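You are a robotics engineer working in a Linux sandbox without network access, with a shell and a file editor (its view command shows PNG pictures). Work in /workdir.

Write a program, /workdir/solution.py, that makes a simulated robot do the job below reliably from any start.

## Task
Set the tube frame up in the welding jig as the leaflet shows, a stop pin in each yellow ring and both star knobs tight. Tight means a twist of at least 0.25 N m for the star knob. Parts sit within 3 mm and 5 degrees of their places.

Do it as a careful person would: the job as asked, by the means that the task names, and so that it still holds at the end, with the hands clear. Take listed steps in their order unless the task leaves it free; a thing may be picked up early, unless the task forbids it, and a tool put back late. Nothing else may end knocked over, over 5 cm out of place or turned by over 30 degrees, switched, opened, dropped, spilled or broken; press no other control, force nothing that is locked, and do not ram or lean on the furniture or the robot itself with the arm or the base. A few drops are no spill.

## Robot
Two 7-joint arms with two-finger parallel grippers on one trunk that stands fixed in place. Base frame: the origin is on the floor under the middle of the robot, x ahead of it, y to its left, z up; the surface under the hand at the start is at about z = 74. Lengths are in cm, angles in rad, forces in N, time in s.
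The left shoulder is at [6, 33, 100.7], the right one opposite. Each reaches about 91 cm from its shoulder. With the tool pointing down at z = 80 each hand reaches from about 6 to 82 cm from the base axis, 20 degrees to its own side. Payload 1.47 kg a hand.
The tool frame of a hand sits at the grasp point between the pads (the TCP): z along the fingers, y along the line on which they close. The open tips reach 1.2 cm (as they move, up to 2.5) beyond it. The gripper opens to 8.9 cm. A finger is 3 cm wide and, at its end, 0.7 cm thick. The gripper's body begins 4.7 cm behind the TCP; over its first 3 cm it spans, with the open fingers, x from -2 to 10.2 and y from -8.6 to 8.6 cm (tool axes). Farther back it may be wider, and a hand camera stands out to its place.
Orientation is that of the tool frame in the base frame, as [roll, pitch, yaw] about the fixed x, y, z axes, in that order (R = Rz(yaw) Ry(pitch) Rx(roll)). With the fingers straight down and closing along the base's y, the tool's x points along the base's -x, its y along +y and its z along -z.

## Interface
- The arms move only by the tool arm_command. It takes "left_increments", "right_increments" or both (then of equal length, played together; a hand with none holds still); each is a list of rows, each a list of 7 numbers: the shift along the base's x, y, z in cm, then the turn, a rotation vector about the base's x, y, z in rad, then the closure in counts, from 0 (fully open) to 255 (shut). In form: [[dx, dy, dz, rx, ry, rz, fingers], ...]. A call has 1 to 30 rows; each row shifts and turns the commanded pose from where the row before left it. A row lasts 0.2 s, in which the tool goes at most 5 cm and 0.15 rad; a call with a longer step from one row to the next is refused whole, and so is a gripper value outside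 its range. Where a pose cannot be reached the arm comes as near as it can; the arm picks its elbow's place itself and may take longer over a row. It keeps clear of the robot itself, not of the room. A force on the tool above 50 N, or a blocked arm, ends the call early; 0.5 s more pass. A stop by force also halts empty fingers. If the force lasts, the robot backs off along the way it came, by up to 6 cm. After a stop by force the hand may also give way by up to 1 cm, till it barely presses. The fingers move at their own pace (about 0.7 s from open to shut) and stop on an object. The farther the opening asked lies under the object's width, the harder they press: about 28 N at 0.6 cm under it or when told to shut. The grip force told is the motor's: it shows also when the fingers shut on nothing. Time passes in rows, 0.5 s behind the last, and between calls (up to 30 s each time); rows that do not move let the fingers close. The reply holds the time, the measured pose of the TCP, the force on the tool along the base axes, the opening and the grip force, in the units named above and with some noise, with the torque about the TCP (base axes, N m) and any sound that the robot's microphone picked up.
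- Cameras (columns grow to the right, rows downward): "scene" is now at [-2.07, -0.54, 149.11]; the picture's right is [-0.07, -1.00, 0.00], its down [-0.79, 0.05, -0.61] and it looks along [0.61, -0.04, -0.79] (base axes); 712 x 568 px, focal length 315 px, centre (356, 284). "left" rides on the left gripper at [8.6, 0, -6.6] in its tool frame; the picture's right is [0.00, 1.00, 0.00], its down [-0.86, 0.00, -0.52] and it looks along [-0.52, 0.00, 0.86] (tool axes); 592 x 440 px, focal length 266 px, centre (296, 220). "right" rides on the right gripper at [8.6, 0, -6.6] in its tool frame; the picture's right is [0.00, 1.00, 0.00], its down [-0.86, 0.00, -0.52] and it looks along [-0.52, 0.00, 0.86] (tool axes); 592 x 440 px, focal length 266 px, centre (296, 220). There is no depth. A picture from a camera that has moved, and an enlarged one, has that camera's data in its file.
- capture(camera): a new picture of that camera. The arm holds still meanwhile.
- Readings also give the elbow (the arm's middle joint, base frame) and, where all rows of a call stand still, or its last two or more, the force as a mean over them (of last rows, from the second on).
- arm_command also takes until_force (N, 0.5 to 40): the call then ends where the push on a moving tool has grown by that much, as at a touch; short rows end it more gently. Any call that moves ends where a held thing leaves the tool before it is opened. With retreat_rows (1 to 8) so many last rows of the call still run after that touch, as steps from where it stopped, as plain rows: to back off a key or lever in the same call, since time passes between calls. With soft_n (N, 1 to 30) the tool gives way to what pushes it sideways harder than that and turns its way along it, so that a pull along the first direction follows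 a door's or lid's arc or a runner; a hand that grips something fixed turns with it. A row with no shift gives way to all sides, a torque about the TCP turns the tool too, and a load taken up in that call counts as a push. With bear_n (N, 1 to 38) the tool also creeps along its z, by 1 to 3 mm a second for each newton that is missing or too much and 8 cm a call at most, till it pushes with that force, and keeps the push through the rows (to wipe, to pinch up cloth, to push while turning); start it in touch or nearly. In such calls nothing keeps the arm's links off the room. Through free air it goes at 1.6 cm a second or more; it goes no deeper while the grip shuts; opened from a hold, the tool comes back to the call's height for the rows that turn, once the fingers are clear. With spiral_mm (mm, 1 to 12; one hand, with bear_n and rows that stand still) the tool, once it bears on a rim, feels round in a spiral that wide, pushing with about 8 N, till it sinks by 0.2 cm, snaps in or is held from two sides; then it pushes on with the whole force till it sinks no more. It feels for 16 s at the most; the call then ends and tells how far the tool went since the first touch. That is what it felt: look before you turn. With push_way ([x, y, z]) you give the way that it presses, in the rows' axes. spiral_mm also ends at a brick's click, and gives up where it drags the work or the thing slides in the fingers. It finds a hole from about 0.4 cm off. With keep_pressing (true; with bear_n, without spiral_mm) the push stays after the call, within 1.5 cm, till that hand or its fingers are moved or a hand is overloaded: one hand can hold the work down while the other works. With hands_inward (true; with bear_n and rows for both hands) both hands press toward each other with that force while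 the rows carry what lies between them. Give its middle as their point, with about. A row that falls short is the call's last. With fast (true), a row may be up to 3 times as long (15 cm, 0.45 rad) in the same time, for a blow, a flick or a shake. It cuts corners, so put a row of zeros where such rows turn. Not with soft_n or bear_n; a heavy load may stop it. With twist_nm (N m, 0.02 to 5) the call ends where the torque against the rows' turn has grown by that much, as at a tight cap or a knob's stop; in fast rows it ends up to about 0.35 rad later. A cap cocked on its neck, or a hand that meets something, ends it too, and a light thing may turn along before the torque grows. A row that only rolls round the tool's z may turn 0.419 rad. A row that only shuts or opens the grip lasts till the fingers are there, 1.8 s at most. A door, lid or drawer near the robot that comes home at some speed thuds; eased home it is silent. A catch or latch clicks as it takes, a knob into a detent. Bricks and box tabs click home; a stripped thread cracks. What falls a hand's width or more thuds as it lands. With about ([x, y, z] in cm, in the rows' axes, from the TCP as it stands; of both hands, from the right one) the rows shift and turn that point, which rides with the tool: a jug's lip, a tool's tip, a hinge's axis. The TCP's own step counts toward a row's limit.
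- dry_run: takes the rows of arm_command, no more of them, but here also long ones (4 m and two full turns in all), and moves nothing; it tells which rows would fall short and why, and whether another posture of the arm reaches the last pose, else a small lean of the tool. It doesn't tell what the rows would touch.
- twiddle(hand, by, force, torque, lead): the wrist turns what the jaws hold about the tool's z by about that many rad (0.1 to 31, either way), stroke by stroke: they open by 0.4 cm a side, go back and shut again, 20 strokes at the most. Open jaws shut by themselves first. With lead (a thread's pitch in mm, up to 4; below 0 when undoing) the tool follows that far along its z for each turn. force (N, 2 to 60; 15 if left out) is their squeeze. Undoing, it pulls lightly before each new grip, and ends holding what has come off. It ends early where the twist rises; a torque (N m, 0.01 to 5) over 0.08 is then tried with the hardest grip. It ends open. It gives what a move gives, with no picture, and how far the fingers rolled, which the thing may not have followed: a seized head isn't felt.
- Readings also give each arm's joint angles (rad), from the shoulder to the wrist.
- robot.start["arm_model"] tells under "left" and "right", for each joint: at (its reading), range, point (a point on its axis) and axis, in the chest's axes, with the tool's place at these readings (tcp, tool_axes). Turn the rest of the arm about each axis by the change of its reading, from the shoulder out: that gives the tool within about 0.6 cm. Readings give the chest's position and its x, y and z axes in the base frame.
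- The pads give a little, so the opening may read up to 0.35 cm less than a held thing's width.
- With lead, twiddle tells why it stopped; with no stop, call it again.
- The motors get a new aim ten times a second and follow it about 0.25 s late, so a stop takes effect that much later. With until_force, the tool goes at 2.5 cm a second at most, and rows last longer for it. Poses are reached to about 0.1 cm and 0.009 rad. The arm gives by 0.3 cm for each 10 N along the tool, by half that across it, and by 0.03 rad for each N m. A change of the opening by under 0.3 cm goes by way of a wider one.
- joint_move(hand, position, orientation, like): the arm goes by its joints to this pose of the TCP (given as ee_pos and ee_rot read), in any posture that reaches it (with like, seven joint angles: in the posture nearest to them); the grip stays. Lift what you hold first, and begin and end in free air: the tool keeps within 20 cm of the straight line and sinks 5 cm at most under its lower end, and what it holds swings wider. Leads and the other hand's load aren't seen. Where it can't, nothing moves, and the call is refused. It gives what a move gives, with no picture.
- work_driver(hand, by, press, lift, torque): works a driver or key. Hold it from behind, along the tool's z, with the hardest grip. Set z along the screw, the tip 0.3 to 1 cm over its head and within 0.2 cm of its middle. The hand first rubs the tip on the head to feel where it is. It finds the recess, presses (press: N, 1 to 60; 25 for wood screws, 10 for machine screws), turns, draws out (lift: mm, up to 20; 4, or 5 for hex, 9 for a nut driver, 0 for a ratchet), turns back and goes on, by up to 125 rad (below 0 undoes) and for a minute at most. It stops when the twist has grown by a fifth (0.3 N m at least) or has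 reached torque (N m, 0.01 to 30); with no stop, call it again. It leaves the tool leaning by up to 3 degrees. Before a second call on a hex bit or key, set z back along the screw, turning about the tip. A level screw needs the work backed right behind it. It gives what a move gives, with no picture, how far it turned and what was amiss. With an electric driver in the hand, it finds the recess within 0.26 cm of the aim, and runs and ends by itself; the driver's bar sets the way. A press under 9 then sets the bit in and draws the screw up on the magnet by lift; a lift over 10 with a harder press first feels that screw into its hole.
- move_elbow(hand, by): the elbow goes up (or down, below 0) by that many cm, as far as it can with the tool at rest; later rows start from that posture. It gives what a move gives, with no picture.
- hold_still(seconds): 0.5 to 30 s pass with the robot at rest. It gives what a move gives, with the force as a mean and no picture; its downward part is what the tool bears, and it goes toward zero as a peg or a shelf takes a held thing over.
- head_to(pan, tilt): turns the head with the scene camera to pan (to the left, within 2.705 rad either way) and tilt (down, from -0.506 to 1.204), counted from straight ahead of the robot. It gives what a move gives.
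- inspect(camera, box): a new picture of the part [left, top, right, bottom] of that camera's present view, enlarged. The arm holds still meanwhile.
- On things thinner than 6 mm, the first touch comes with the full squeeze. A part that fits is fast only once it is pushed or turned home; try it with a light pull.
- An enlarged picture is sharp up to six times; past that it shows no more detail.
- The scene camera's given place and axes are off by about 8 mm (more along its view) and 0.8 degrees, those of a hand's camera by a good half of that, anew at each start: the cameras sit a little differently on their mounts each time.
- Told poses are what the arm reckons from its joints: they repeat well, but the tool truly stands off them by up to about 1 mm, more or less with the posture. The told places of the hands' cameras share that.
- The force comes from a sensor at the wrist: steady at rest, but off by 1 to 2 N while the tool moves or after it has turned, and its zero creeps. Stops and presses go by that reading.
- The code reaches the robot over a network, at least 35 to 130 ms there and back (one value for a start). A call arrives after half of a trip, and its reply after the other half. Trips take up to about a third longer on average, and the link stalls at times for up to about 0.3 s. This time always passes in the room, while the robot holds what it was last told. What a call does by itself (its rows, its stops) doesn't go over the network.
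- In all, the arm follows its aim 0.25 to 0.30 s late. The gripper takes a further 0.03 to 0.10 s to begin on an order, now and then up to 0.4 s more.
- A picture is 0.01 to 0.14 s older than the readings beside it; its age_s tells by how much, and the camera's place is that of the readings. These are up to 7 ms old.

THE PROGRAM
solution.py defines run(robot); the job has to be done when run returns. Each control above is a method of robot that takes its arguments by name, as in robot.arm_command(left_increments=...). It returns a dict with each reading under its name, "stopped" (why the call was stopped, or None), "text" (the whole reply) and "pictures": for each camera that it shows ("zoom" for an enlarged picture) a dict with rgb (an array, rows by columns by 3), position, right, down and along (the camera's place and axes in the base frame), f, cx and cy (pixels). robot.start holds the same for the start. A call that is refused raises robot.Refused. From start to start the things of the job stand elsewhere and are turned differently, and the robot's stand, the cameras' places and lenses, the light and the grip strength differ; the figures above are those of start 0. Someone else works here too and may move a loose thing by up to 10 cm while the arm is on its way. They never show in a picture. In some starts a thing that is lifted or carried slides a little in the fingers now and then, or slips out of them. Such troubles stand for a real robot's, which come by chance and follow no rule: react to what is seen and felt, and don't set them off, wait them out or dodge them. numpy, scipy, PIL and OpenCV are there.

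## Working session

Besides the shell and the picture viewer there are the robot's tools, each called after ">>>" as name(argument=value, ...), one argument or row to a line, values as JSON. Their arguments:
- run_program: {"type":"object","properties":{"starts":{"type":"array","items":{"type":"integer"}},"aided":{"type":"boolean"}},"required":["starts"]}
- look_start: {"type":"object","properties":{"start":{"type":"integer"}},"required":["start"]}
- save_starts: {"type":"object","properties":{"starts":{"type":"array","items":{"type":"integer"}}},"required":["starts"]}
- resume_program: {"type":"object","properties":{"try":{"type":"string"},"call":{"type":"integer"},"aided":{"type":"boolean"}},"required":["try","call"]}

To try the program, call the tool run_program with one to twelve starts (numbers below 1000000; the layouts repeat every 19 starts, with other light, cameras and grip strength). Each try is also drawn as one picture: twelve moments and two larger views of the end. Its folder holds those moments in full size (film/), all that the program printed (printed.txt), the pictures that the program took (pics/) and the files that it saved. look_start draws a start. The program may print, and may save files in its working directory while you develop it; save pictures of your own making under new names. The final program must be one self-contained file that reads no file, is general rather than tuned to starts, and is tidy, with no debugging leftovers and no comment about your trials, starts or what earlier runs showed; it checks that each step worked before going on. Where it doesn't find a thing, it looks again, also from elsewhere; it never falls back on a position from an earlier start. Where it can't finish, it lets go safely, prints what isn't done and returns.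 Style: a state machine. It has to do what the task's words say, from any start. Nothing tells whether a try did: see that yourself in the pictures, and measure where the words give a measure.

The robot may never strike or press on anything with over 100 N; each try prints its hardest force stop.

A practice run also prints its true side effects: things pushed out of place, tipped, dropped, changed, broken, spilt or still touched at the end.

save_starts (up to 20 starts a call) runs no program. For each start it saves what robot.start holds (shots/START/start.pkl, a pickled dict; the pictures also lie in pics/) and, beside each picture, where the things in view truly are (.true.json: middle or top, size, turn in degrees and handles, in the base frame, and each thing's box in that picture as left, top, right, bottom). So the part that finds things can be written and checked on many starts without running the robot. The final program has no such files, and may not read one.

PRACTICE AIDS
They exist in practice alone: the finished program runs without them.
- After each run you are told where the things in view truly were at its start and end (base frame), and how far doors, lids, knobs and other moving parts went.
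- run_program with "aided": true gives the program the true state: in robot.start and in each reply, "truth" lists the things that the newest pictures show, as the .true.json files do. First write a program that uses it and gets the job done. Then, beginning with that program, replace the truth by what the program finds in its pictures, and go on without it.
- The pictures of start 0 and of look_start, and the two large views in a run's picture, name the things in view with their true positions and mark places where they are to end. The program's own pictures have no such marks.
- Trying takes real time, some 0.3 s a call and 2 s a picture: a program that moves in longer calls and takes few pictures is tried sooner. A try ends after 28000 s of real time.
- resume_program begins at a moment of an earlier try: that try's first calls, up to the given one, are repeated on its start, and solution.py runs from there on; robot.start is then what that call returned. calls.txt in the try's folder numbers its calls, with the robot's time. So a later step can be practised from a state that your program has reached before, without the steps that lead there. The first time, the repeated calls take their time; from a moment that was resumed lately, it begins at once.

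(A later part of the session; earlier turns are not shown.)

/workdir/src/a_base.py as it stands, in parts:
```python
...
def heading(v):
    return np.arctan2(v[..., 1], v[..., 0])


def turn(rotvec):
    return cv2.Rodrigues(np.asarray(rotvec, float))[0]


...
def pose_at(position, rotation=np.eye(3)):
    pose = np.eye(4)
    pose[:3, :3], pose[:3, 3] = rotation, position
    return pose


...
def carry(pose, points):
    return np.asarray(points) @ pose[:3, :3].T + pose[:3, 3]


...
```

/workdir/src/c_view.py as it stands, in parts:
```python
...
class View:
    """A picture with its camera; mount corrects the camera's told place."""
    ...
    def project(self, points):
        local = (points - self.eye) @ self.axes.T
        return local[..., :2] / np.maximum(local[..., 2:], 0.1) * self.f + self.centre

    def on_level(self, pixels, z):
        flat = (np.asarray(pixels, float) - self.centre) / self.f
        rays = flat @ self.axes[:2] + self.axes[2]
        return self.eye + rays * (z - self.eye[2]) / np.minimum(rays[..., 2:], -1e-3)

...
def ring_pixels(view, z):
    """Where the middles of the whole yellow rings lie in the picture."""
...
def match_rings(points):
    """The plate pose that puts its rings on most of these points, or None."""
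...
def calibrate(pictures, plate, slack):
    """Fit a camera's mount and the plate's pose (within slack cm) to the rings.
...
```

```bash
cd /workdir && ls -la . src dev data | head -100
```

```text
.:
total 52
drwxr-xr-x  9 agent agent 4096 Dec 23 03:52 .
drwxr-xr-x 22 root  root  4096 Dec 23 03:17 ..
drwxr-xr-x  2 agent agent 4096 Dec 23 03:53 data
drwxr-xr-x  2 agent agent 4096 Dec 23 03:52 dev
drwxr-xr-x  2 agent agent 4096 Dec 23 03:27 pics
drwxr-xr-x 27 agent agent 4096 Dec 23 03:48 runs
drwxr-xr-x 24 agent agent 4096 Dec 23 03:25 shots
-rw-r--r--  1 agent agent 5173 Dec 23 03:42 solution.py
drwxr-xr-x  2 agent agent 4096 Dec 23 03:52 src
drwxr-xr-x  3 agent agent 4096 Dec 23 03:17 start0
-rw-r--r--  1 agent agent  895 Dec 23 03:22 tr.py

data:
total 567572
drwxr-xr-x 2 agent agent     4096 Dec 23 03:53 .
drwxr-xr-x 9 agent agent     4096 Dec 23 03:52 ..
-rw-r--r-- 1 agent agent 29719452 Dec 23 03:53 fing.pkl
-rw-r--r-- 1 agent agent 29021067 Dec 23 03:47 survey0.pkl
-rw-r--r-- 1 agent agent 29021129 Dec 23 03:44 survey1.pkl
-rw-r--r-- 1 agent agent 29021187 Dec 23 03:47 survey10.pkl
-rw-r--r-- 1 agent agent 29021118 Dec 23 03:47 survey11.pkl
-rw-r--r-- 1 agent agent 29021142 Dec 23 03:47 survey12.pkl
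-rw-r--r-- 1 agent agent 29021084 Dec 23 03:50 survey13.pkl
-rw-r--r-- 1 agent agent 29021036 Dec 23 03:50 survey14.pkl
-rw-r--r-- 1 agent agent 29021836 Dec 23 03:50 survey15.pkl
-rw-r--r-- 1 agent agent 29021158 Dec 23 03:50 survey16.pkl
-rw-r--r-- 1 agent agent 29021067 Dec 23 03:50 survey17.pkl
-rw-r--r-- 1 agent agent 29021081 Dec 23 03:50 survey18.pkl
-rw-r--r-- 1 agent agent 29021101 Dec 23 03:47 survey2.pkl
-rw-r--r-- 1 agent agent 29021075 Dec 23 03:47 survey3.pkl
-rw-r--r-- 1 agent agent 29021142 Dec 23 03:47 survey4.pkl
-rw-r--r-- 1 agent agent 29021093 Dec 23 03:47 survey5.pkl
-rw-r--r-- 1 agent agent 29021182 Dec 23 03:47 survey6.pkl
-rw-r--r-- 1 agent agent 29021168 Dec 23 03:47 survey7.pkl
-rw-r--r-- 1 agent agent 29021171 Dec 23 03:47 survey8.pkl
-rw-r--r-- 1 agent agent 29021081 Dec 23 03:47 survey9.pkl

dev:
total 48
drwxr-xr-x 2 agent agent 4096 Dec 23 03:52 .
drwxr-xr-x 9 agent agent 4096 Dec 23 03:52 ..
-rw-r--r-- 1 agent agent 2317 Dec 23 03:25 base0.py
-rw-r--r-- 1 agent agent 3249 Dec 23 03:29 cal0.py
-rw-r--r-- 1 agent agent  300 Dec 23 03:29 cal5.pkl
-rw-r--r-- 1 agent agent  263 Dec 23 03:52 lib.py
-rw-r--r-- 1 agent agent 2249 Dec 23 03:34 m2.py
-rw-r--r-- 1 agent agent 1719 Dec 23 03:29 meas.py
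-rw-r--r-- 1 agent agent 1005 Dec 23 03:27 mont.py
-rw-r--r-- 1 agent agent 1912 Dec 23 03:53 t.py
-rw-r--r-- 1 agent agent  941 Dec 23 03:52 t_cal.py
-rw-r--r-- 1 agent agent  532 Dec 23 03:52 t_col.py

src:
total 32
drwxr-xr-x 2 agent agent 4096 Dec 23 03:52 .
drwxr-xr-x 9 agent agent 4096 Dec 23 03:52 ..
-rw-r--r-- 1 agent agent 6905 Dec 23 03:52 a_base.py
-rw-r--r-- 1 agent agent 2505 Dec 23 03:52 b_shapes.py
-rw-r--r-- 1 agent agent 8260 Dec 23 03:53 c_view.py
```

```bash
cd /workdir && cat src/a_base.py src/b_shapes.py src/c_view.py
```

```text
"""Set the tube frame up in the welding jig.

A state machine surveys the bench, then fetches and fits the parts in the
leaflet's order: stop pins, long tubes, short tubes, cross tube, clamp bars and
star knobs.  Everything is located by matching the outlines of its known shape
to the edges in the pictures.  Lengths are in cm and poses are 4 x 4 matrices.
"""

import itertools
from dataclasses import dataclass, field, replace
from enum import Enum, auto
from functools import cached_property, lru_cache

import cv2
import numpy as np
from scipy.optimize import least_squares
from scipy.spatial import ConvexHull
from scipy.spatial.transform import Rotation

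# --------------------------------------------------------------------------
# Geometry
# --------------------------------------------------------------------------

X, Y, Z = np.eye(3)


def unit(v):
    v = np.asarray(v, float)
    return v / np.maximum(np.linalg.norm(v, axis=-1, keepdims=True), 1e-9)


def wrap(angle, period=2 * np.pi):
    return (angle + period / 2) % period - period / 2


def heading(v):
    return np.arctan2(v[..., 1], v[..., 0])


def turn(rotvec):
    return cv2.Rodrigues(np.asarray(rotvec, float))[0]


def turn_between(a, b):
    """The shortest rotation that takes the unit vector a to b."""
    axis = np.cross(a, b)
    return turn(unit(axis) * np.arctan2(np.linalg.norm(axis), a @ b))


def rotvec_of(matrix):
    return Rotation.from_matrix(matrix).as_rotvec()


def pose_at(position, rotation=np.eye(3)):
    pose = np.eye(4)
    pose[:3, :3], pose[:3, 3] = rotation, position
    return pose


def inverse(pose):
    back = pose[:3, :3].T
    return pose_at(-back @ pose[:3, 3], back)


def carry(pose, points):
    return np.asarray(points) @ pose[:3, :3].T + pose[:3, 3]


def shifted(pose, shift):
    return pose_at(pose[:3, 3] + shift, pose[:3, :3])


def nudged(pose, twist):
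    """The pose shifted by twist[:3] and turned about its origin by twist[3:]."""
    return pose_at(pose[:3, 3] + twist[:3], turn(twist[3:]) @ pose[:3, :3])


def apart(a, b):
    return float(np.linalg.norm(a[:3, 3] - b[:3, 3]))


def tool_axes(yaw, tilt=0.0):
    """Fingers down, camera toward yaw; tilt swings the tips the same way."""
    return turn(Z * yaw) @ turn(-Y * tilt) @ np.diag([1.0, -1.0, -1.0])


def freedoms(shifts=(), turns=()):
    """Twists along which a fit may move a pose, each as long as its range."""
    none = np.zeros(3)
    return np.array([np.r_[s, none] for s in shifts] + [np.r_[none, t] for t in turns])


def ring_of(radius, z, count=32, centre=(0.0, 0.0)):
    angles = np.arange(count) * 2 * np.pi / count
    return np.c_[centre[0] + radius * np.cos(angles), centre[1] + radius * np.sin(angles), np.full(count, z)]


def lathe(profile, count=32, centre=(0.0, 0.0)):
    return np.array([ring_of(radius, z, count, centre) for z, radius in profile])


def block(xs, ys, zs):
    corners = [(xs[0], ys[0]), (xs[1], ys[0]), (xs[1], ys[1]), (xs[0], ys[1])]
    return np.array([[(x, y, z) for x, y in corners] for z in zs], float)


class Hull:
    """A convex solid, as the planes that bound it."""

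    def __init__(self, planes, corners):
        self.planes, self.corners = planes, corners
        self.low, self.high = corners.min(0), corners.max(0)

    @classmethod
    def around(cls, points):
        points = np.reshape(points, (-1, 3))
        hull = ConvexHull(points)
        return cls(np.unique(hull.equations.round(4), axis=0), points[hull.vertices])

    def at(self, pose):
        return Hull(self.planes @ inverse(pose), carry(pose, self.corners))

    def distance(self, points):
        return (points @ self.planes[:, :3].T + self.planes[:, 3]).max(-1)

    def hides(self, eye, points, grow=-0.03):
        start = self.planes[:, :3] @ eye + self.planes[:, 3] - grow
        rate = (points - eye) @ self.planes[:, :3].T
        cross = -start / np.where(abs(rate) < 1e-9, 1e-9, rate)
        enter = np.where(rate < 0, cross, 0).max(-1)
        leave = np.where(rate >= 0, cross, 1).min(-1)
        return enter < leave


class Shape:
    """A solid made of lofts (stacks of closed sections), with its edges sampled.

    marks are (closed curve, outward normal) pairs for holes and paint.
    """

    def __init__(self, lofts, step, marks=(), coarse=None):
        self.pieces = [Hull.around(loft) for loft in lofts]
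        self.hulls = [Hull.around(loft) for loft in coarse] if coarse else self.pieces
        edges = [(*edge, i) for i, loft in enumerate(lofts) for edge in self._edges(loft)]
        for curve, normal in marks:
            edges += [(a, b, normal, normal, True, -1) for a, b in zip(curve, np.roll(curve, -1, 0))]
        rows = []
        for a, b, first, second, sharp, piece in edges:
            length = np.linalg.norm(b - a)
            count = int(np.clip(round(length / step), 1, 24))
            for along in (np.arange(count) + 0.5) / count:
                weight = min(length / count, 2 * step)
                rows.append((a + (b - a) * along, (b - a) / length, first, second, sharp, piece, weight))
        (self.points, self.tangents, self.first, self.second,
         self.sharp, self.piece, self.weights) = map(np.array, zip(*rows))

    @staticmethod
    def _edges(loft):
        ahead = np.roll(loft, -1, 1)
        sides = unit(np.cross(ahead[1:] - loft[:-1], loft[1:] - ahead[:-1]))
        caps = [unit(np.cross(loft[k], ahead[k]).sum(0)) * sign for k, sign in ((0, -1), (-1, 1))]
        count = loft.shape[1]
        faces = np.concatenate([[[caps[0]] * count], sides, [[caps[1]] * count]])
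        for k, j in itertools.product(range(len(loft)), range(count)):
            below, above = faces[k, j], faces[k + 1, j]
            yield loft[k, j], ahead[k, j], below, above, below @ above < 0.6
            if k + 1 < len(loft):
                before, after = sides[k, j - 1], sides[k, j]
                yield loft[k, j], loft[k + 1, j], before, after, before @ after < 0.6

    def outline(self, pose, eye):
        """Points, directions and weights of the edges that show from eye."""
        eye = carry(inverse(pose), eye)
        sight = eye - self.points
        first = np.einsum("ij,ij->i", sight, self.first) > 0
        second = np.einsum("ij,ij->i", sight, self.second) > 0
        chosen = np.flatnonzero((first != second) | (self.sharp & first))
        if len(self.pieces) > 1:
            for i, piece in enumerate(self.pieces):
                chosen = chosen[(self.piece[chosen] == i) | ~piece.hides(eye, self.points[chosen])]
        return carry(pose, self.points[chosen]), self.tangents[chosen] @ pose[:3, :3].T, self.weights[chosen]

    def solids(self, pose):
        return [hull.at(pose) for hull in self.hulls]

    def drop(self, rotation):
        """How far the lowest point lies under the origin."""
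        return -min((piece.corners @ rotation[2]).min() for piece in self.pieces)


# --------------------------------------------------------------------------
# The things of the job
# --------------------------------------------------------------------------

PLATE_HEIGHT = 3.15
RING_RADIUS = 1.57
STUD_HEIGHT = 5.6
TUBE = 2.5
RINGS = np.array([(10, -12.5, 0), (10, 12.5, 0), (5, -17.5, 0), (5, 17.5, 0), (0, -2.5, 0),
                  (0, 2.5, 0), (-5, -17.5, 0), (-5, 17.5, 0), (-10, -12.5, 0), (-10, 12.5, 0)])
STUDS = [(0, -7.5), (0, 7.5)]
HOLES = [(x, y) for x in range(-10, 11, 5) for y in np.arange(-17.5, 18, 5) if (x, y) not in STUDS]
RACK_HOLES = [(4.8 * i, y) for i in range(-2, 3) for y in (-2.4, 2.4)]


def tube_shape(length, mitre):
    """A square tube along x; a mitred one has its long side toward -y."""
    def loft(corner, steps):
        section = []
        for quarter, (sy, sz) in enumerate(((1, 1), (-1, 1), (-1, -1), (1, -1))):
            for angle in (quarter + np.linspace(0, 1, steps)) * np.pi / 2:
                section.append((sy * (TUBE / 2 - corner) + corner * np.cos(angle),
                                sz * (TUBE / 2 - corner) + corner * np.sin(angle)))
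        section = np.array(section)
        reach = length / 2 - mitre * (section[:, 0] + TUBE / 2)
        return np.array([np.c_[-reach, section], np.c_[reach, section]])
    return Shape([loft(0.25, 3)], 0.2, coarse=[loft(0.0, 1)])


def knob_shape():
    """Five lobes, the first toward x, over a round hub; the origin is in the head."""
    def star(z, inset, count=60):
        angles = np.arange(count) * 2 * np.pi / count
        return ring_of(2.03 + 0.17 * np.cos(5 * angles) - inset, z, count)
    head = np.array([star(-0.6, 0.15), star(-0.45, 0), star(0.45, 0), star(0.6, 0.15)])
    hub = [(-1.75, 1.0), (-0.6, 1.0)]
    return Shape([head, lathe(hub)], 0.2,
                 marks=[(ring_of(0.52, 0.6, 16), Z), (ring_of(0.52, -1.75, 16), -Z)],
                 coarse=[np.array([star(-0.6, 0, 20), star(0.6, 0, 20)]), lathe(hub, 8)])


def pin_shape():
    head = [(0.0, 1.2), (1.3, 1.2), (2.0, 0.9)]
    shank = [(-2.1, 0.6), (-1.85, 0.78), (0.0, 0.78)]
    return Shape([lathe(head), lathe(shank)], 0.15, coarse=[lathe(head, 10), lathe([(-2.1, 0.8), (0, 0.8)], 8)])


PLATE = Shape([block((-12.5, 12.5), (-20, 20), (-PLATE_HEIGHT, 0))]
              + [lathe([(0, 0.4), (STUD_HEIGHT, 0.4)], 8, stud) for stud in STUDS], 1.0)
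RACK = Shape([block((-11.9, 11.9), (-4.7, 4.7), (0, 2.9))], 0.5,
             marks=[(ring_of(0.82, 2.9, 10, hole), Z) for hole in RACK_HOLES])

# --------------------------------------------------------------------------
# Pictures
# --------------------------------------------------------------------------


class View:
    """A picture with its camera; mount corrects the camera's told place."""

    def __init__(self, picture, mount, screens=()):
        left, _, right = np.linalg.svd([picture["right"], picture["down"], picture["along"]])
        told = left @ right
        self.picture, self.rgb, self.screens = picture, picture["rgb"], list(screens)
        self.eye = np.asarray(picture["position"]) + mount[:3] @ told
        self.axes = turn(mount[3:]) @ told
        self.f = picture["f"]
        self.centre = np.array([picture["cx"], picture["cy"]]) - 0.5
        self.size = np.array(self.rgb.shape[1::-1])

    def project(self, points):
        local = (points - self.eye) @ self.axes.T
        return local[..., :2] / np.maximum(local[..., 2:], 0.1) * self.f + self.centre

    def on_level(self, pixels, z):
        flat = (np.asarray(pixels, float) - self.centre) / self.f
        rays = flat @ self.axes[:2] + self.axes[2]
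        return self.eye + rays * (z - self.eye[2]) / np.minimum(rays[..., 2:], -1e-3)

    def scale(self, point):
        """Pixels per cm at that point."""
        return self.f / max((point - self.eye) @ self.axes[2], 1.0)

    def frames(self, points, border=3):
        pixels = self.project(points)
        return ((pixels > border) & (pixels < self.size - 1 - border)).all(-1)

    def shows(self, points, solids=()):
        """Which points are in the picture, behind neither robot nor solids."""
        seen = self.frames(points)
        for hull, grow in [(h, 0.12) for h in self.screens] + [(h, -0.06) for h in solids]:
            if seen.any():
                seen[seen] = ~hull.hides(self.eye, points[seen], grow)
        return seen

    @staticmethod
    def sample(image, pixels):
        grid = pixels.reshape(-1, pixels.shape[-2], 2).astype(np.float32)
        values = cv2.remap(image, grid, None, cv2.INTER_LINEAR, borderMode=cv2.BORDER_REPLICATE)
        return values.reshape(pixels.shape[:-1] + image.shape[2:])

    @cached_property
    def tones(self):
        """Log brightness, redness and blueness of every pixel."""
        red, green, blue = cv2.split(np.log(cv2.GaussianBlur(self.rgb.astype(np.float32), (0, 0), 0.8) + 12))
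        return cv2.merge([(red + green + blue) / 3, red - green, blue - green])

    @cached_property
    def contrast(self):
        """Brightness and two colour differences without their slow changes, in units of the grain."""
        red, green, blue = cv2.split(self.rgb.astype(np.float32))
        image = cv2.merge([(red + green + blue) / 3, red - blue, red + blue - 2 * green])
        image = cv2.GaussianBlur(image, (0, 0), 1.0) - 0.8 * cv2.GaussianBlur(image, (0, 0), 4.0)
        grain = np.median(abs(image[2:] - image[:-2])[::3, ::3], axis=(0, 1)) / 2
        return image / np.maximum(grain, 0.1).astype(np.float32)

    def project_edges(self, points, tangents):
        """Pixels of the points, and unit normals of their edges in the picture."""
        pixels = self.project(points)
        return pixels, unit(self.project(points + 0.01 * tangents) - pixels)[:, ::-1] * (-1, 1)

    def edges_across(self, pixels, normals, reach, keep=6):
        """Offsets (pixels) and strengths (0 to 1) of the best edges on each normal."""
        steps = np.arange(-int(reach) - 2, int(reach) + 3)
        lanes = normals[:, None, None, ::-1] * (1, -1) * np.array([-2.0, 0, 2.0])[:, None, None]
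        strip = self.sample(self.contrast, pixels[:, None, None] + lanes + normals[:, None, None] * steps[:, None])
        across = np.linalg.norm((strip[:, :, 2:] - strip[:, :, :-2]).mean(1), axis=2) / 2
        along = np.linalg.norm(strip[:, 2, 2:-2] - strip[:, 0, 2:-2], axis=2) / 4
        before, here, after = across[:, :-2], across[:, 1:-1], across[:, 2:]
        echo = ECHO * cv2.dilate(here, np.ones((1, 13), np.uint8))
        strength = edge_strength(np.maximum(here - echo, 0), along) * ((here >= before) & (here > after))
        offset = steps[2:-2] + np.clip((after - before) / np.maximum(4 * here - 2 * (before + after), 1e-6), -0.5, 0.5)
        best = np.argsort(-strength, axis=1)[:, :keep]
        return np.take_along_axis(offset, best, 1), np.take_along_axis(strength, best, 1)


ECHO = 0.25


def edge_strength(across, along):
    return across ** 2 / (across ** 2 + 4 * along ** 2 + 9)


def fit_circle(points):
    flat = points[:, :2]
    x, y, k = np.linalg.lstsq(np.c_[2 * flat, np.ones(len(flat))], (flat ** 2).sum(1), rcond=None)[0]
    radius = np.sqrt(max(k + x * x + y * y, 0))
    return np.array([x, y]), radius, np.linalg.norm(flat - (x, y), axis=1).std()


def ring_pixels(view, z):
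    """Where the middles of the whole yellow rings lie in the picture."""
    _, redness, blueness = cv2.split(view.tones)
    yellow = (blueness + 1.5 * np.maximum(redness - 0.15, 0) < -0.62) & (abs(redness - 0.1) < 0.3)
    spokes = ring_of(1.0, 0, 48)
    radii = np.linspace(RING_RADIUS - 0.3, RING_RADIUS + 0.35, 40)
    found = []
    for contour in cv2.findContours(yellow.astype(np.uint8), cv2.RETR_EXTERNAL, cv2.CHAIN_APPROX_NONE)[0]:
        if len(contour) < 20:
            continue
        middle, radius, spread = fit_circle(view.on_level(contour[:, 0], z))
        if abs(radius - RING_RADIUS) > 0.35 or spread > 0.08:
            continue
        reach = radii * (radius + 0.03) / RING_RADIUS
        rays = np.r_[middle, z] + spokes[:, None] * reach[:, None]
        if not view.frames(rays, 0).all():
            continue
        red = view.sample(view.rgb[..., 0].astype(np.float32), view.project(rays))
        inner, outer = red[:, :4].mean(1, keepdims=True), red[:, -4:].mean(1, keepdims=True)
        rim = reach[0] + ((red - outer) / np.maximum(inner - outer, 1)).mean(1) * np.ptp(reach)
        middle, _, spread = fit_circle(middle + spokes[:, :2] * rim[:, None])
        if spread < 0.03:
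            found.append(view.project(np.r_[middle, z]))
    return np.reshape(found, (-1, 2))


def match_rings(points):
    """The plate pose that puts its rings on most of these points, or None."""
    best, best_score = None, 4.0
    for (a, b), (i, j) in itertools.product(itertools.combinations(points, 2), itertools.permutations(RINGS, 2)):
        span = np.linalg.norm(j - i)
        yaw = wrap(heading(b - a) - heading(j - i))
        if span > 15 and abs(np.linalg.norm(b - a) / span - 1) < 0.06 and abs(yaw) <= np.pi / 2:
            rotation = turn(Z * yaw)
            pose = pose_at((a + b - rotation @ (i + j)) / 2, rotation)
            misses = np.linalg.norm(carry(pose, RINGS)[:, None] - points, axis=2).min(1)
            score = np.exp(-(misses / 1.5) ** 2).sum()
            if score > best_score:
                best, best_score = pose, score
    return best


def calibrate(pictures, plate, slack):
    """Fit a camera's mount and the plate's pose (within slack cm) to the rings.

    Gives mount, pose and the error left in pixels, or None for too few rings.
    """
    mount, error = np.zeros(6), None
    first = plate
    for _ in range(2):
        sightings = []
        for picture in pictures:
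            view = View(picture, mount)
            pixels = ring_pixels(view, plate[2, 3])
            gaps = np.linalg.norm(view.on_level(pixels, plate[2, 3])[:, None] - carry(plate, RINGS), axis=2)
            close = gaps.min(1) < 2.4
            sightings.append((picture, pixels[close], RINGS[gaps.argmin(1)[close]]))
        count = sum(len(pixels) for _, pixels, _ in sightings)
        if count < 5:
            return None

        def moved(x):
            return nudged(first, np.r_[x[6:9], 0, 0, x[9]])

        def misses(x):
            seen = [(View(p, x[:6]).project(carry(moved(x), rings)) - pixels).ravel() for p, pixels, rings in sightings]
            return np.concatenate(seen + [0.2 * x / [0.8, 0.8, 1.5, 0.012, 0.012, 0.012, slack, slack, slack, slack / 20]])

        result = least_squares(misses, np.zeros(10), loss="soft_l1", f_scale=0.6, x_scale="jac")
        mount, plate = result.x[:6], moved(result.x)
        error = np.sqrt(np.mean(result.fun[:2 * count] ** 2))
    return mount, plate, error
```

```bash
cd /workdir && cat solution.py dev/lib.py dev/t_cal.py dev/meas.py dev/mont.py tr.py
```

```text
import numpy as np, time, pickle
from scipy.spatial.transform import Rotation as Rot
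def tool(yaw,tilt=0.0):
    # yaw: azimuth of the camera side; tilt>0: fingers point toward the camera side (camera rises)
    return (Rot.from_euler('z',yaw,degrees=True)*Rot.from_euler('y',-tilt,degrees=True)*Rot.from_euler('x',np.pi)).as_matrix()
class B:
    def __init__(s,robot):
        s.r=robot; s.last=robot.start; s.g={'left':0,'right':0}; s.log=[]
    def pose(s,h):
        return np.array(s.last[h+'_ee_pos']),Rot.from_euler('xyz',s.last[h+'_ee_rot']).as_matrix()
    def cmd(s,h,rows,**k):
        s.last=s.r.arm_command(**{h+'_increments':[[float(x) for x in r] for r in rows]},**k)
        if s.last['stopped']: print('STOP',s.last['stopped'])
        return s.last
    def go(s,h,p=None,R=None,g=None,v=4.0,**k):
        p0,R0=s.pose(h)
        p=p0 if p is None else np.array(p,float); R=R0 if R is None else R
        if g is not None: s.g[h]=g
        w=Rot.from_matrix(R@R0.T).as_rotvec(); d=p-p0
        n=int(max(1,np.ceil(np.linalg.norm(d)/v),np.ceil(np.linalg.norm(w)/.14)))
        rows=[[*(d/n),*(w/n),s.g[h]]]*n
        for i in range(0,n,30): s.cmd(h,rows[i:i+30],**k)
        p1,R1=s.pose(h)
        print(h,'t',s.last['clock'],'at',p1,'err',np.round(p1-p,2),np.round(Rot.from_matrix(R1@R.T).as_rotvec(),3),'F',s.last[h+'_ft_force'],'w',s.last[h+'_width'],s.last[h+'_gripper_force'],'q',np.round(s.last[h+'_joint angles'],2))
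        return s.last
    def cap(s,c,box=None):
        r=s.r.capture(camera=c) if box is None else s.r.inspect(camera=c,box=[int(b) for b in box])
        p=list(r['pictures'].values())[0]
        s.log.append((c,box,p,{k:v for k,v in s.last.items() if k!='pictures'}))
        return p
    def zoom(s,c,P,z):
        if c=='scene':
            p=s.r.start['pictures']['scene']; C=p['position']; M=np.array([p['right'],p['down'],p['along']])
        else:
            p=s.r.start['pictures'][c]; t,R=s.pose(c); C=t+R@[8.6,0,-6.6]; M=np.array([[0,1,0],[-.856,0,-.517],[-.517,0,.856]])@R.T
        q=M@(np.array(P)-C); u=p['cx']+p['f']*q[0]/q[2]; v=p['cy']+p['f']*q[1]/q[2]
        H,W=p['rgb'].shape[:2]; w=W/z/2;h=H/z/2
        u=np.clip(u,w,W-w);v=np.clip(v,h,H-h)
        return s.cap(c,[u-w,v-h,u+w,v+h])
    def save(s):
        pickle.dump(s.log,open('log.pkl','wb'))
from scipy.optimize import least_squares
def fk(m,q):
    R=np.eye(3);t=np.zeros(3)
    for a,p,q0,qq in zip(m['axis'],m['point'],m['at'],q):
        a=np.array(a)/np.linalg.norm(a);Q=Rot.from_rotvec(a*(qq-q0)).as_matrix();t=t+R@(p-Q@p);R=R@Q
    return R@m['tcp']+t+[0,0,100.7],R@np.array(m['tool_axes']).T
def natural(m,h,p,R):
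    sg=1 if h=='left' else -1
    az=np.arctan2(p[1]-33*sg,p[0]-6);q0=np.array([az*m['axis'][0][2],-.6,0,2.2,0,1.5,0])
    def res(q):
        a,b=fk(m,q);return np.r_[a-p,30*Rot.from_matrix(b@R.T).as_rotvec(),10*q[2]]
    return least_squares(res,q0).x
def run(robot):
    t0=time.time()
    b=B(robot);M=robot.start['arm_model'];truth={}
    cap0=b.cap
    def cap(c,box=None):
        r=robot.capture(camera=c) if box is None else robot.inspect(camera=c,box=[int(x) for x in box])
        p=list(r['pictures'].values())[0]
        for t in r['truth']: truth[(t['name'],round(t['centre'][0]),round(t['centre'][1]))]=t
        b.log.append((c,box,p,{k:v for k,v in b.last.items() if k not in('pictures','truth')}));return p
    b.cap=cap
    def park(h):
        sg=1 if h=='left' else -1;p=np.array([24,42*sg,112.]);R=tool(0)
        q=natural(M[h],h,p,R)
        b.last=robot.joint_move(hand=h,position=p.tolist(),orientation=Rot.from_matrix(R).as_euler('xyz').tolist(),like=q.tolist())
        print('park',b.last['clock'],q.round(2),b.last[h+'_joint angles'],b.last[h+'_elbow'],b.last['stopped'])
    park('left');park('right')
    p=cap('scene')
    import cv2
    hsv=cv2.cvtColor(p['rgb'],cv2.COLOR_RGB2HSV);m=(hsv[...,0]>20)&(hsv[...,0]<36)&(hsv[...,1]>140)&(hsv[...,2]>110)
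    v,u=np.nonzero(m);r=np.c_[(u-p['cx'])/p['f'],(v-p['cy'])/p['f'],1+0*u]@np.array([p['right'],p['down'],p['along']])
    P=p['position']+r*((77.2-p['position'][2])/r[:,2:]);P=P[(P[:,0]>45)&(P[:,0]<77)&(abs(P[:,1]+5)<32)]
    c=(np.percentile(P,3,axis=0)+np.percentile(P,97,axis=0))/2 if len(P)>30 else np.array([61.5,-5,77.2]);print(c)
    f=p['f']
    for x,ys,F in ((36,(42,3,-36),1250),(60,(48,14,-20,-54),1500),(86,(42,0,-45),1600)):
        for y in ys: b.zoom('scene',[x,y+c[1]+5,76],F/f)
    for h,sg in (('left',1),('right',-1)):
        S=np.array([6,33*sg]);d=c[:2]-S;D=np.linalg.norm(d);al=np.degrees(np.arctan2(d[1],d[0]));T=S+d/D*min(D-6,61)
        b.go(h,[*T,98],tool(al));cap(h)
        b.go(h,[*T,98],tool(al+110));cap(h)
        b.go(h,[*T,98],tool(al));b.go(h,[*T,98],tool(al-110));cap(h)
        b.go(h,[*T,89],tool(al));cap(h)
        b.go(h,[*T,90],tool(al,45));cap(h)
        for x,y,tl in (((38,22,22),(60,30,22),(78,22,32)) if h=='left' else ((42,-35,22),(68,-35,28))):
            b.go(h,[x,y+c[1]+5,100],tool(0,tl));cap(h,[0,0,370,275]);cap(h,[222,0,592,275])
        b.go(h,[24,42*sg,112.],tool(0));print(b.last[h+'_elbow'])
    b.log.append(list(truth.values()))
    b.save()
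    print(time.time()-t0,' '*2500)
import glob,sys,pickle,time
sys.path.insert(0,'/workdir/dev')
for _f in sorted(glob.glob('/workdir/src/*.py')):
    exec(compile(open(_f).read(),_f,'exec'))
from mont import mont
from meas import ortho
np.set_printoptions(precision=2,suppress=True,linewidth=170)
from lib import *
out={}
for s in range(19):
    L=pickle.load(open(f'data/survey{s}.pkl','rb'));truth=L.pop()
    sc=[l[2] for l in L if l[0]=='scene'][1:]
    pts=np.concatenate([View(p,np.zeros(6)).on_level(ring_pixels(View(p,np.zeros(6)),77.15),77.15) for p in sc])
    plate=match_rings(pts);o={}
    for h in('left','right'):
        o[h]=calibrate([l[2] for l in L if l[0]==h][:5],plate,3)
    mean=pose_at((o['left'][1][:3,3]+o['right'][1][:3,3])/2,turn(Z*(heading(o['left'][1][:3,0])+heading(o['right'][1][:3,0]))/2))
    o['scene']=calibrate(sc,mean,.01);o['truth']=truth;out[s]=o
    print(s,len(pts),mean[:3,3],'yaw %.2f %.2f'%tuple(np.degrees(heading(o[h][1][:3,0])) for h in('left','right')),'L-R',o['left'][1][:3,3]-o['right'][1][:3,3],'e',*['%.2f'%o[h][2] for h in('left','right','scene')],[(t['centre'][:2],t['yaw'],t['size'][:2]) for t in truth if t['name'][:3] in('squ','sta')])
pickle.dump(out,open('data/cal.pkl','wb'))
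import sys;sys.path.insert(0,'/workdir/dev')
from cal0 import *
from mont import mont
def ortho(v,o,a,b,ra,rb,step=1,n=600,gain=1):
    s=n/(ra[1]-ra[0]);A=ra[0]+np.arange(n)/s;Bv=rb[0]+np.arange(int((rb[1]-rb[0])*s))/s
    P=np.array(o)+A[None,:,None]*np.array(a)+Bv[:,None,None]*np.array(b);uv=(v.proj if hasattr(v,'proj') else v.project)(P).astype(np.float32)
    im=cv2.remap(v.rgb,uv[...,0],uv[...,1],cv2.INTER_CUBIC);im=(255*(im/255.)**(1/gain)).astype(np.uint8);ov=im.copy()
    for t in np.arange(np.ceil(ra[0]/step)*step,ra[1],step):
        x=int(round((t-ra[0])*s));cv2.line(ov,(x,0),(x,9999),(0,255,0),1)
    for t in np.arange(np.ceil(rb[0]/step)*step,rb[1],step):
        y=int(round((t-rb[0])*s));cv2.line(ov,(0,y),(9999,y),(0,255,0),1)
    im=cv2.addWeighted(im,.75,ov,.25,0)
    for t in np.arange(np.ceil(ra[0]/step)*step,ra[1],step): cv2.putText(im,'%g'%round(t,2),(int((t-ra[0])*s)+1,11),0,.38,(255,0,255),1)
    for t in np.arange(np.ceil(rb[0]/step)*step,rb[1],step): cv2.putText(im,'%g'%round(t,2),(1,int((t-rb[0])*s)-1),0,.38,(255,0,255),1)
    return im
if __name__=='__main__':
    L=pickle.load(open('runs/005_start0/log.pkl','rb'));x,d=pickle.load(open('dev/cal5.pkl','rb'))
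    vs=[V(l[2],d) for l in L]
    ims=[ortho(vs[11],[51.4,16.6,75.2],[0,-1,0],[-1,0,0],(-3,3),(-3,3),.5),
     ortho(vs[8],[42.5,5.5,78.1],[0,-1,0],[-1,0,0],(-3,3),(-2,4),.5),
     ortho(vs[10],[61.5,2.18,77.2],[0,-1,0],[0,0,-1],(-5,5),(-9,1),1),
     ortho(vs[16],[45,-12,100],[-1,0,0],[0,0,-1],(-8,13),(-17,4),1,gain=1.5),
     ortho(vs[18],[45,-12,100],[-1,0,0],[0,0,-1],(-10,10),(-16,4),1,gain=1.5),
     ortho(vs[20],[45,-12,100],[-1,0,0],[0,0,-1],(-10,10),(-16,4),1,gain=1.5)]
    mont(ims,'pics/m.png',3,600)
import sys,glob
from PIL import Image,ImageDraw
def mont(files,out,cols=3,w=592):
    ims=[Image.open(f).convert('RGB') if isinstance(f,str) else Image.fromarray(f) for f in files]
    h=max(int(im.height*w/im.width) for im in ims)
    W=Image.new('RGB',(w*min(cols,len(ims)),h*((len(ims)+cols-1)//cols)))
    for j,im in enumerate(ims):
        im=im.resize((w,int(im.height*w/im.width)),Image.LANCZOS)
        if isinstance(files[j],str): ImageDraw.Draw(im).text((3,3),files[j].split('/')[-1],fill=(255,255,0))
        W.paste(im,((j%cols)*w,(j//cols)*h))
    W.save(out)
if __name__=='__main__':
    run=glob.glob('/workdir/runs/%03d_*'%int(sys.argv[1]))[0]
    cols=int(sys.argv[2]); w=int(sys.argv[3])
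    allf=sorted(glob.glob(run+'/pics/*.png'),key=lambda f:int(f.split('/')[-1].split('_')[0]))
    fs=[]
    for a in sys.argv[4:]:
        lo,hi=(a.split('-')+[a])[:2]
        fs+=[f for f in allf if int(lo)<=int(f.split('/')[-1].split('_')[0])<=int(hi)]
    mont(fs,'/workdir/pics/m.png',cols,w)
import json,glob
def truth(s):
    out={}
    for f in glob.glob(f'shots/{s}/pics/*.true.json'):
        for t in json.load(open(f))['things']:
            out[(t['name'],tuple(t.get('centre',t.get('top'))))]=t
    return [out[k] for k in sorted(out)]
if __name__=='__main__':
    names=set()
    for s in range(19):
        print('==',s)
        T=truth(s)
        for t in T: names.add((t['name'],tuple(t['size']),tuple(sorted(t.keys()))))
        for n in sorted(set(t['name'] for t in T)):
            print(' ',n,'; '.join('%g,%g'%tuple(t['centre'][:2])+(' z%g'%t['centre'][2] if n=='stop pin' and (t['foot_top_z'][0]>min(u['foot_top_z'][0] for u in T)+.7) else '')+(' y%d'%t['yaw'] if n!='stop pin' or t['tilt'] else '')+(' T%d'%t['tilt'] if t['tilt'] else '') for t in T if t['name']==n))
        print('  z',sorted(t['foot_top_z'][0] for t in T)[len(T)//2])
    for n in names: print(n)
```

```bash
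cd /workdir && python3 - <<'E'
import re
s=open('src/c_view.py').read()
old=s[s.index('def calibrate('):]
new='''def find_plate(views, z):
    """The plate's pose from the rings that these views show on level z, or None."""
    points = []
    for view in views:
        for point in view.on_level(ring_pixels(view, z), z):
            if all(np.linalg.norm(point - other) > 2.5 for other in points):
                points.append(point)
    return match_rings(np.array(points)) if len(points) > 4 else None


'''+old
s=s.replace(old,new)
open('src/c_view.py','w').write(s)
E
cat > dev/t_cal.py <<'E'
from lib import *
out={}
for s in range(19):
    L=pickle.load(open(f'data/survey{s}.pkl','rb'));truth=L.pop()
    sc=[l[2] for l in L if l[0]=='scene'][1:]
    plate=find_plate([View(p,np.zeros(6)) for p in sc],77.15);o={}
    for h in('left','right'):
        ps=[l[2] for l in L if l[0]==h][:5]
        pl=find_plate([View(p,np.zeros(6)) for p in ps],77.15)
        o[h]=calibrate(ps,pl,3)
    mean=pose_at((o['left'][1][:3,3]+o['right'][1][:3,3])/2,turn(Z*(heading(o['left'][1][:3,0])+heading(o['right'][1][:3,0]))/2))
    # scene
    sight=[]
    for p in sc:
        v=View(p,np.zeros(6));px=ring_pixels(v,77.15);g=np.linalg.norm(v.on_level(px,77.15)[:,None]-carry(plate,RINGS),axis=2)
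        c=g.min(1)<2 if len(px) else np.zeros(0,bool)
        if c.any(): sight.append((p,px[c],RINGS[g.argmin(1)[c]]))
    r=least_squares(lambda x:np.concatenate([(View(p,x).project(carry(mean,R))-px).ravel() for p,px,R in sight]+[.2*x/[.8,.8,1.5,.012,.012,.012]]),np.zeros(6),x_scale='jac')
    o['scene']=(r.x,mean,np.sqrt(np.mean(r.fun[:-6]**2)));o['truth']=truth;out[s]=o
    print(s,mean[:3,3],'yaw %.2f %.2f'%tuple(np.degrees(heading(o[h][1][:3,0])) for h in('left','right')),'L-R',o['left'][1][:3,3]-o['right'][1][:3,3],'e',*['%.2f'%o[h][2] for h in('left','right','scene')],[(t['centre'][:2],t['yaw'],t['size'][:2]) for t in truth if t['name'][:3] in('squ','sta')])
pickle.dump(out,open('data/cal.pkl','wb'))
E
time python3 dev/t_cal.py
```

```text
0 [61.57 -5.41 77.21] yaw 0.35 0.65 L-R [-0.11  0.2  -0.01] e 0.28 0.38 0.03 []
1 [61.54 -5.6  77.23] yaw -0.49 0.24 L-R [ 0.26  0.01 -0.22] e 0.26 0.20 0.08 []
2 [ 61.49 -10.39  77.26] yaw 0.33 -0.23 L-R [-0.24  0.13 -0.1 ] e 0.22 0.15 0.06 []
3 [ 61.46 -10.47  77.26] yaw 0.01 0.10 L-R [-0.16 -0.07 -0.08] e 0.11 0.08 0.04 []
4 [61.51 -5.47 77.24] yaw -0.41 -0.18 L-R [-0.35  0.21 -0.2 ] e 0.20 0.22 0.03 []
5 [61.51 -5.45 77.27] yaw 0.24 0.29 L-R [ 0.34 -0.08 -0.14] e 0.11 0.15 0.03 []
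6 [61.54 -5.45 77.24] yaw 0.28 0.15 L-R [-0.15  0.11 -0.16] e 0.17 0.16 0.04 []
7 [61.5  -0.47 77.29] yaw -0.04 -0.16 L-R [-0.28 -0.05 -0.11] e 0.16 0.12 0.05 []
8 [ 61.56 -15.43  77.27] yaw 0.09 0.43 L-R [-0.18 -0.01 -0.12] e 0.14 0.12 0.04 []
9 [61.55 -0.5  77.29] yaw 0.06 0.17 L-R [-0.05  0.12  0.02] e 0.20 0.11 0.04 []
10 [61.41 -0.47 77.28] yaw -0.02 -0.33 L-R [-0.26  0.06 -0.04] e 0.15 0.16 0.03 []
11 [ 61.51 -10.42  77.28] yaw 0.39 0.07 L-R [-0.02  0.2   0.06] e 0.34 0.16 0.06 []
12 [ 61.41 -10.43  77.17] yaw 0.02 -0.14 L-R [-0.11 -0.06  0.01] e 0.23 0.12 0.03 []
13 [61.54 -0.58 77.24] yaw -0.39 -0.29 L-R [ 0.15  0.16 -0.1 ] e 0.17 0.16 0.07 []
14 [61.48 -0.57 77.21] yaw 0.06 0.37 L-R [-0.03  0.17  0.01] e 0.16 0.21 0.05 []
15 [61.51  9.53 77.3 ] yaw 0.30 0.02 L-R [ 0.04  0.42 -0.08] e 0.19 0.36 0.04 []
16 [61.42 -0.49 77.23] yaw 0.02 -0.14 L-R [-0.34 -0.17  0.  ] e 0.09 0.12 0.03 []
17 [61.5  -5.42 77.2 ] yaw 0.66 0.03 L-R [-0.1   0.44 -0.23] e 0.39 0.23 0.06 []
18 [61.5  -0.42 77.33] yaw 1.10 0.53 L-R [-0.   -0.09  0.02] e 0.29 0.25 0.04 []
real	0m17.624s
user	0m17.074s
sys	0m0.896s
```

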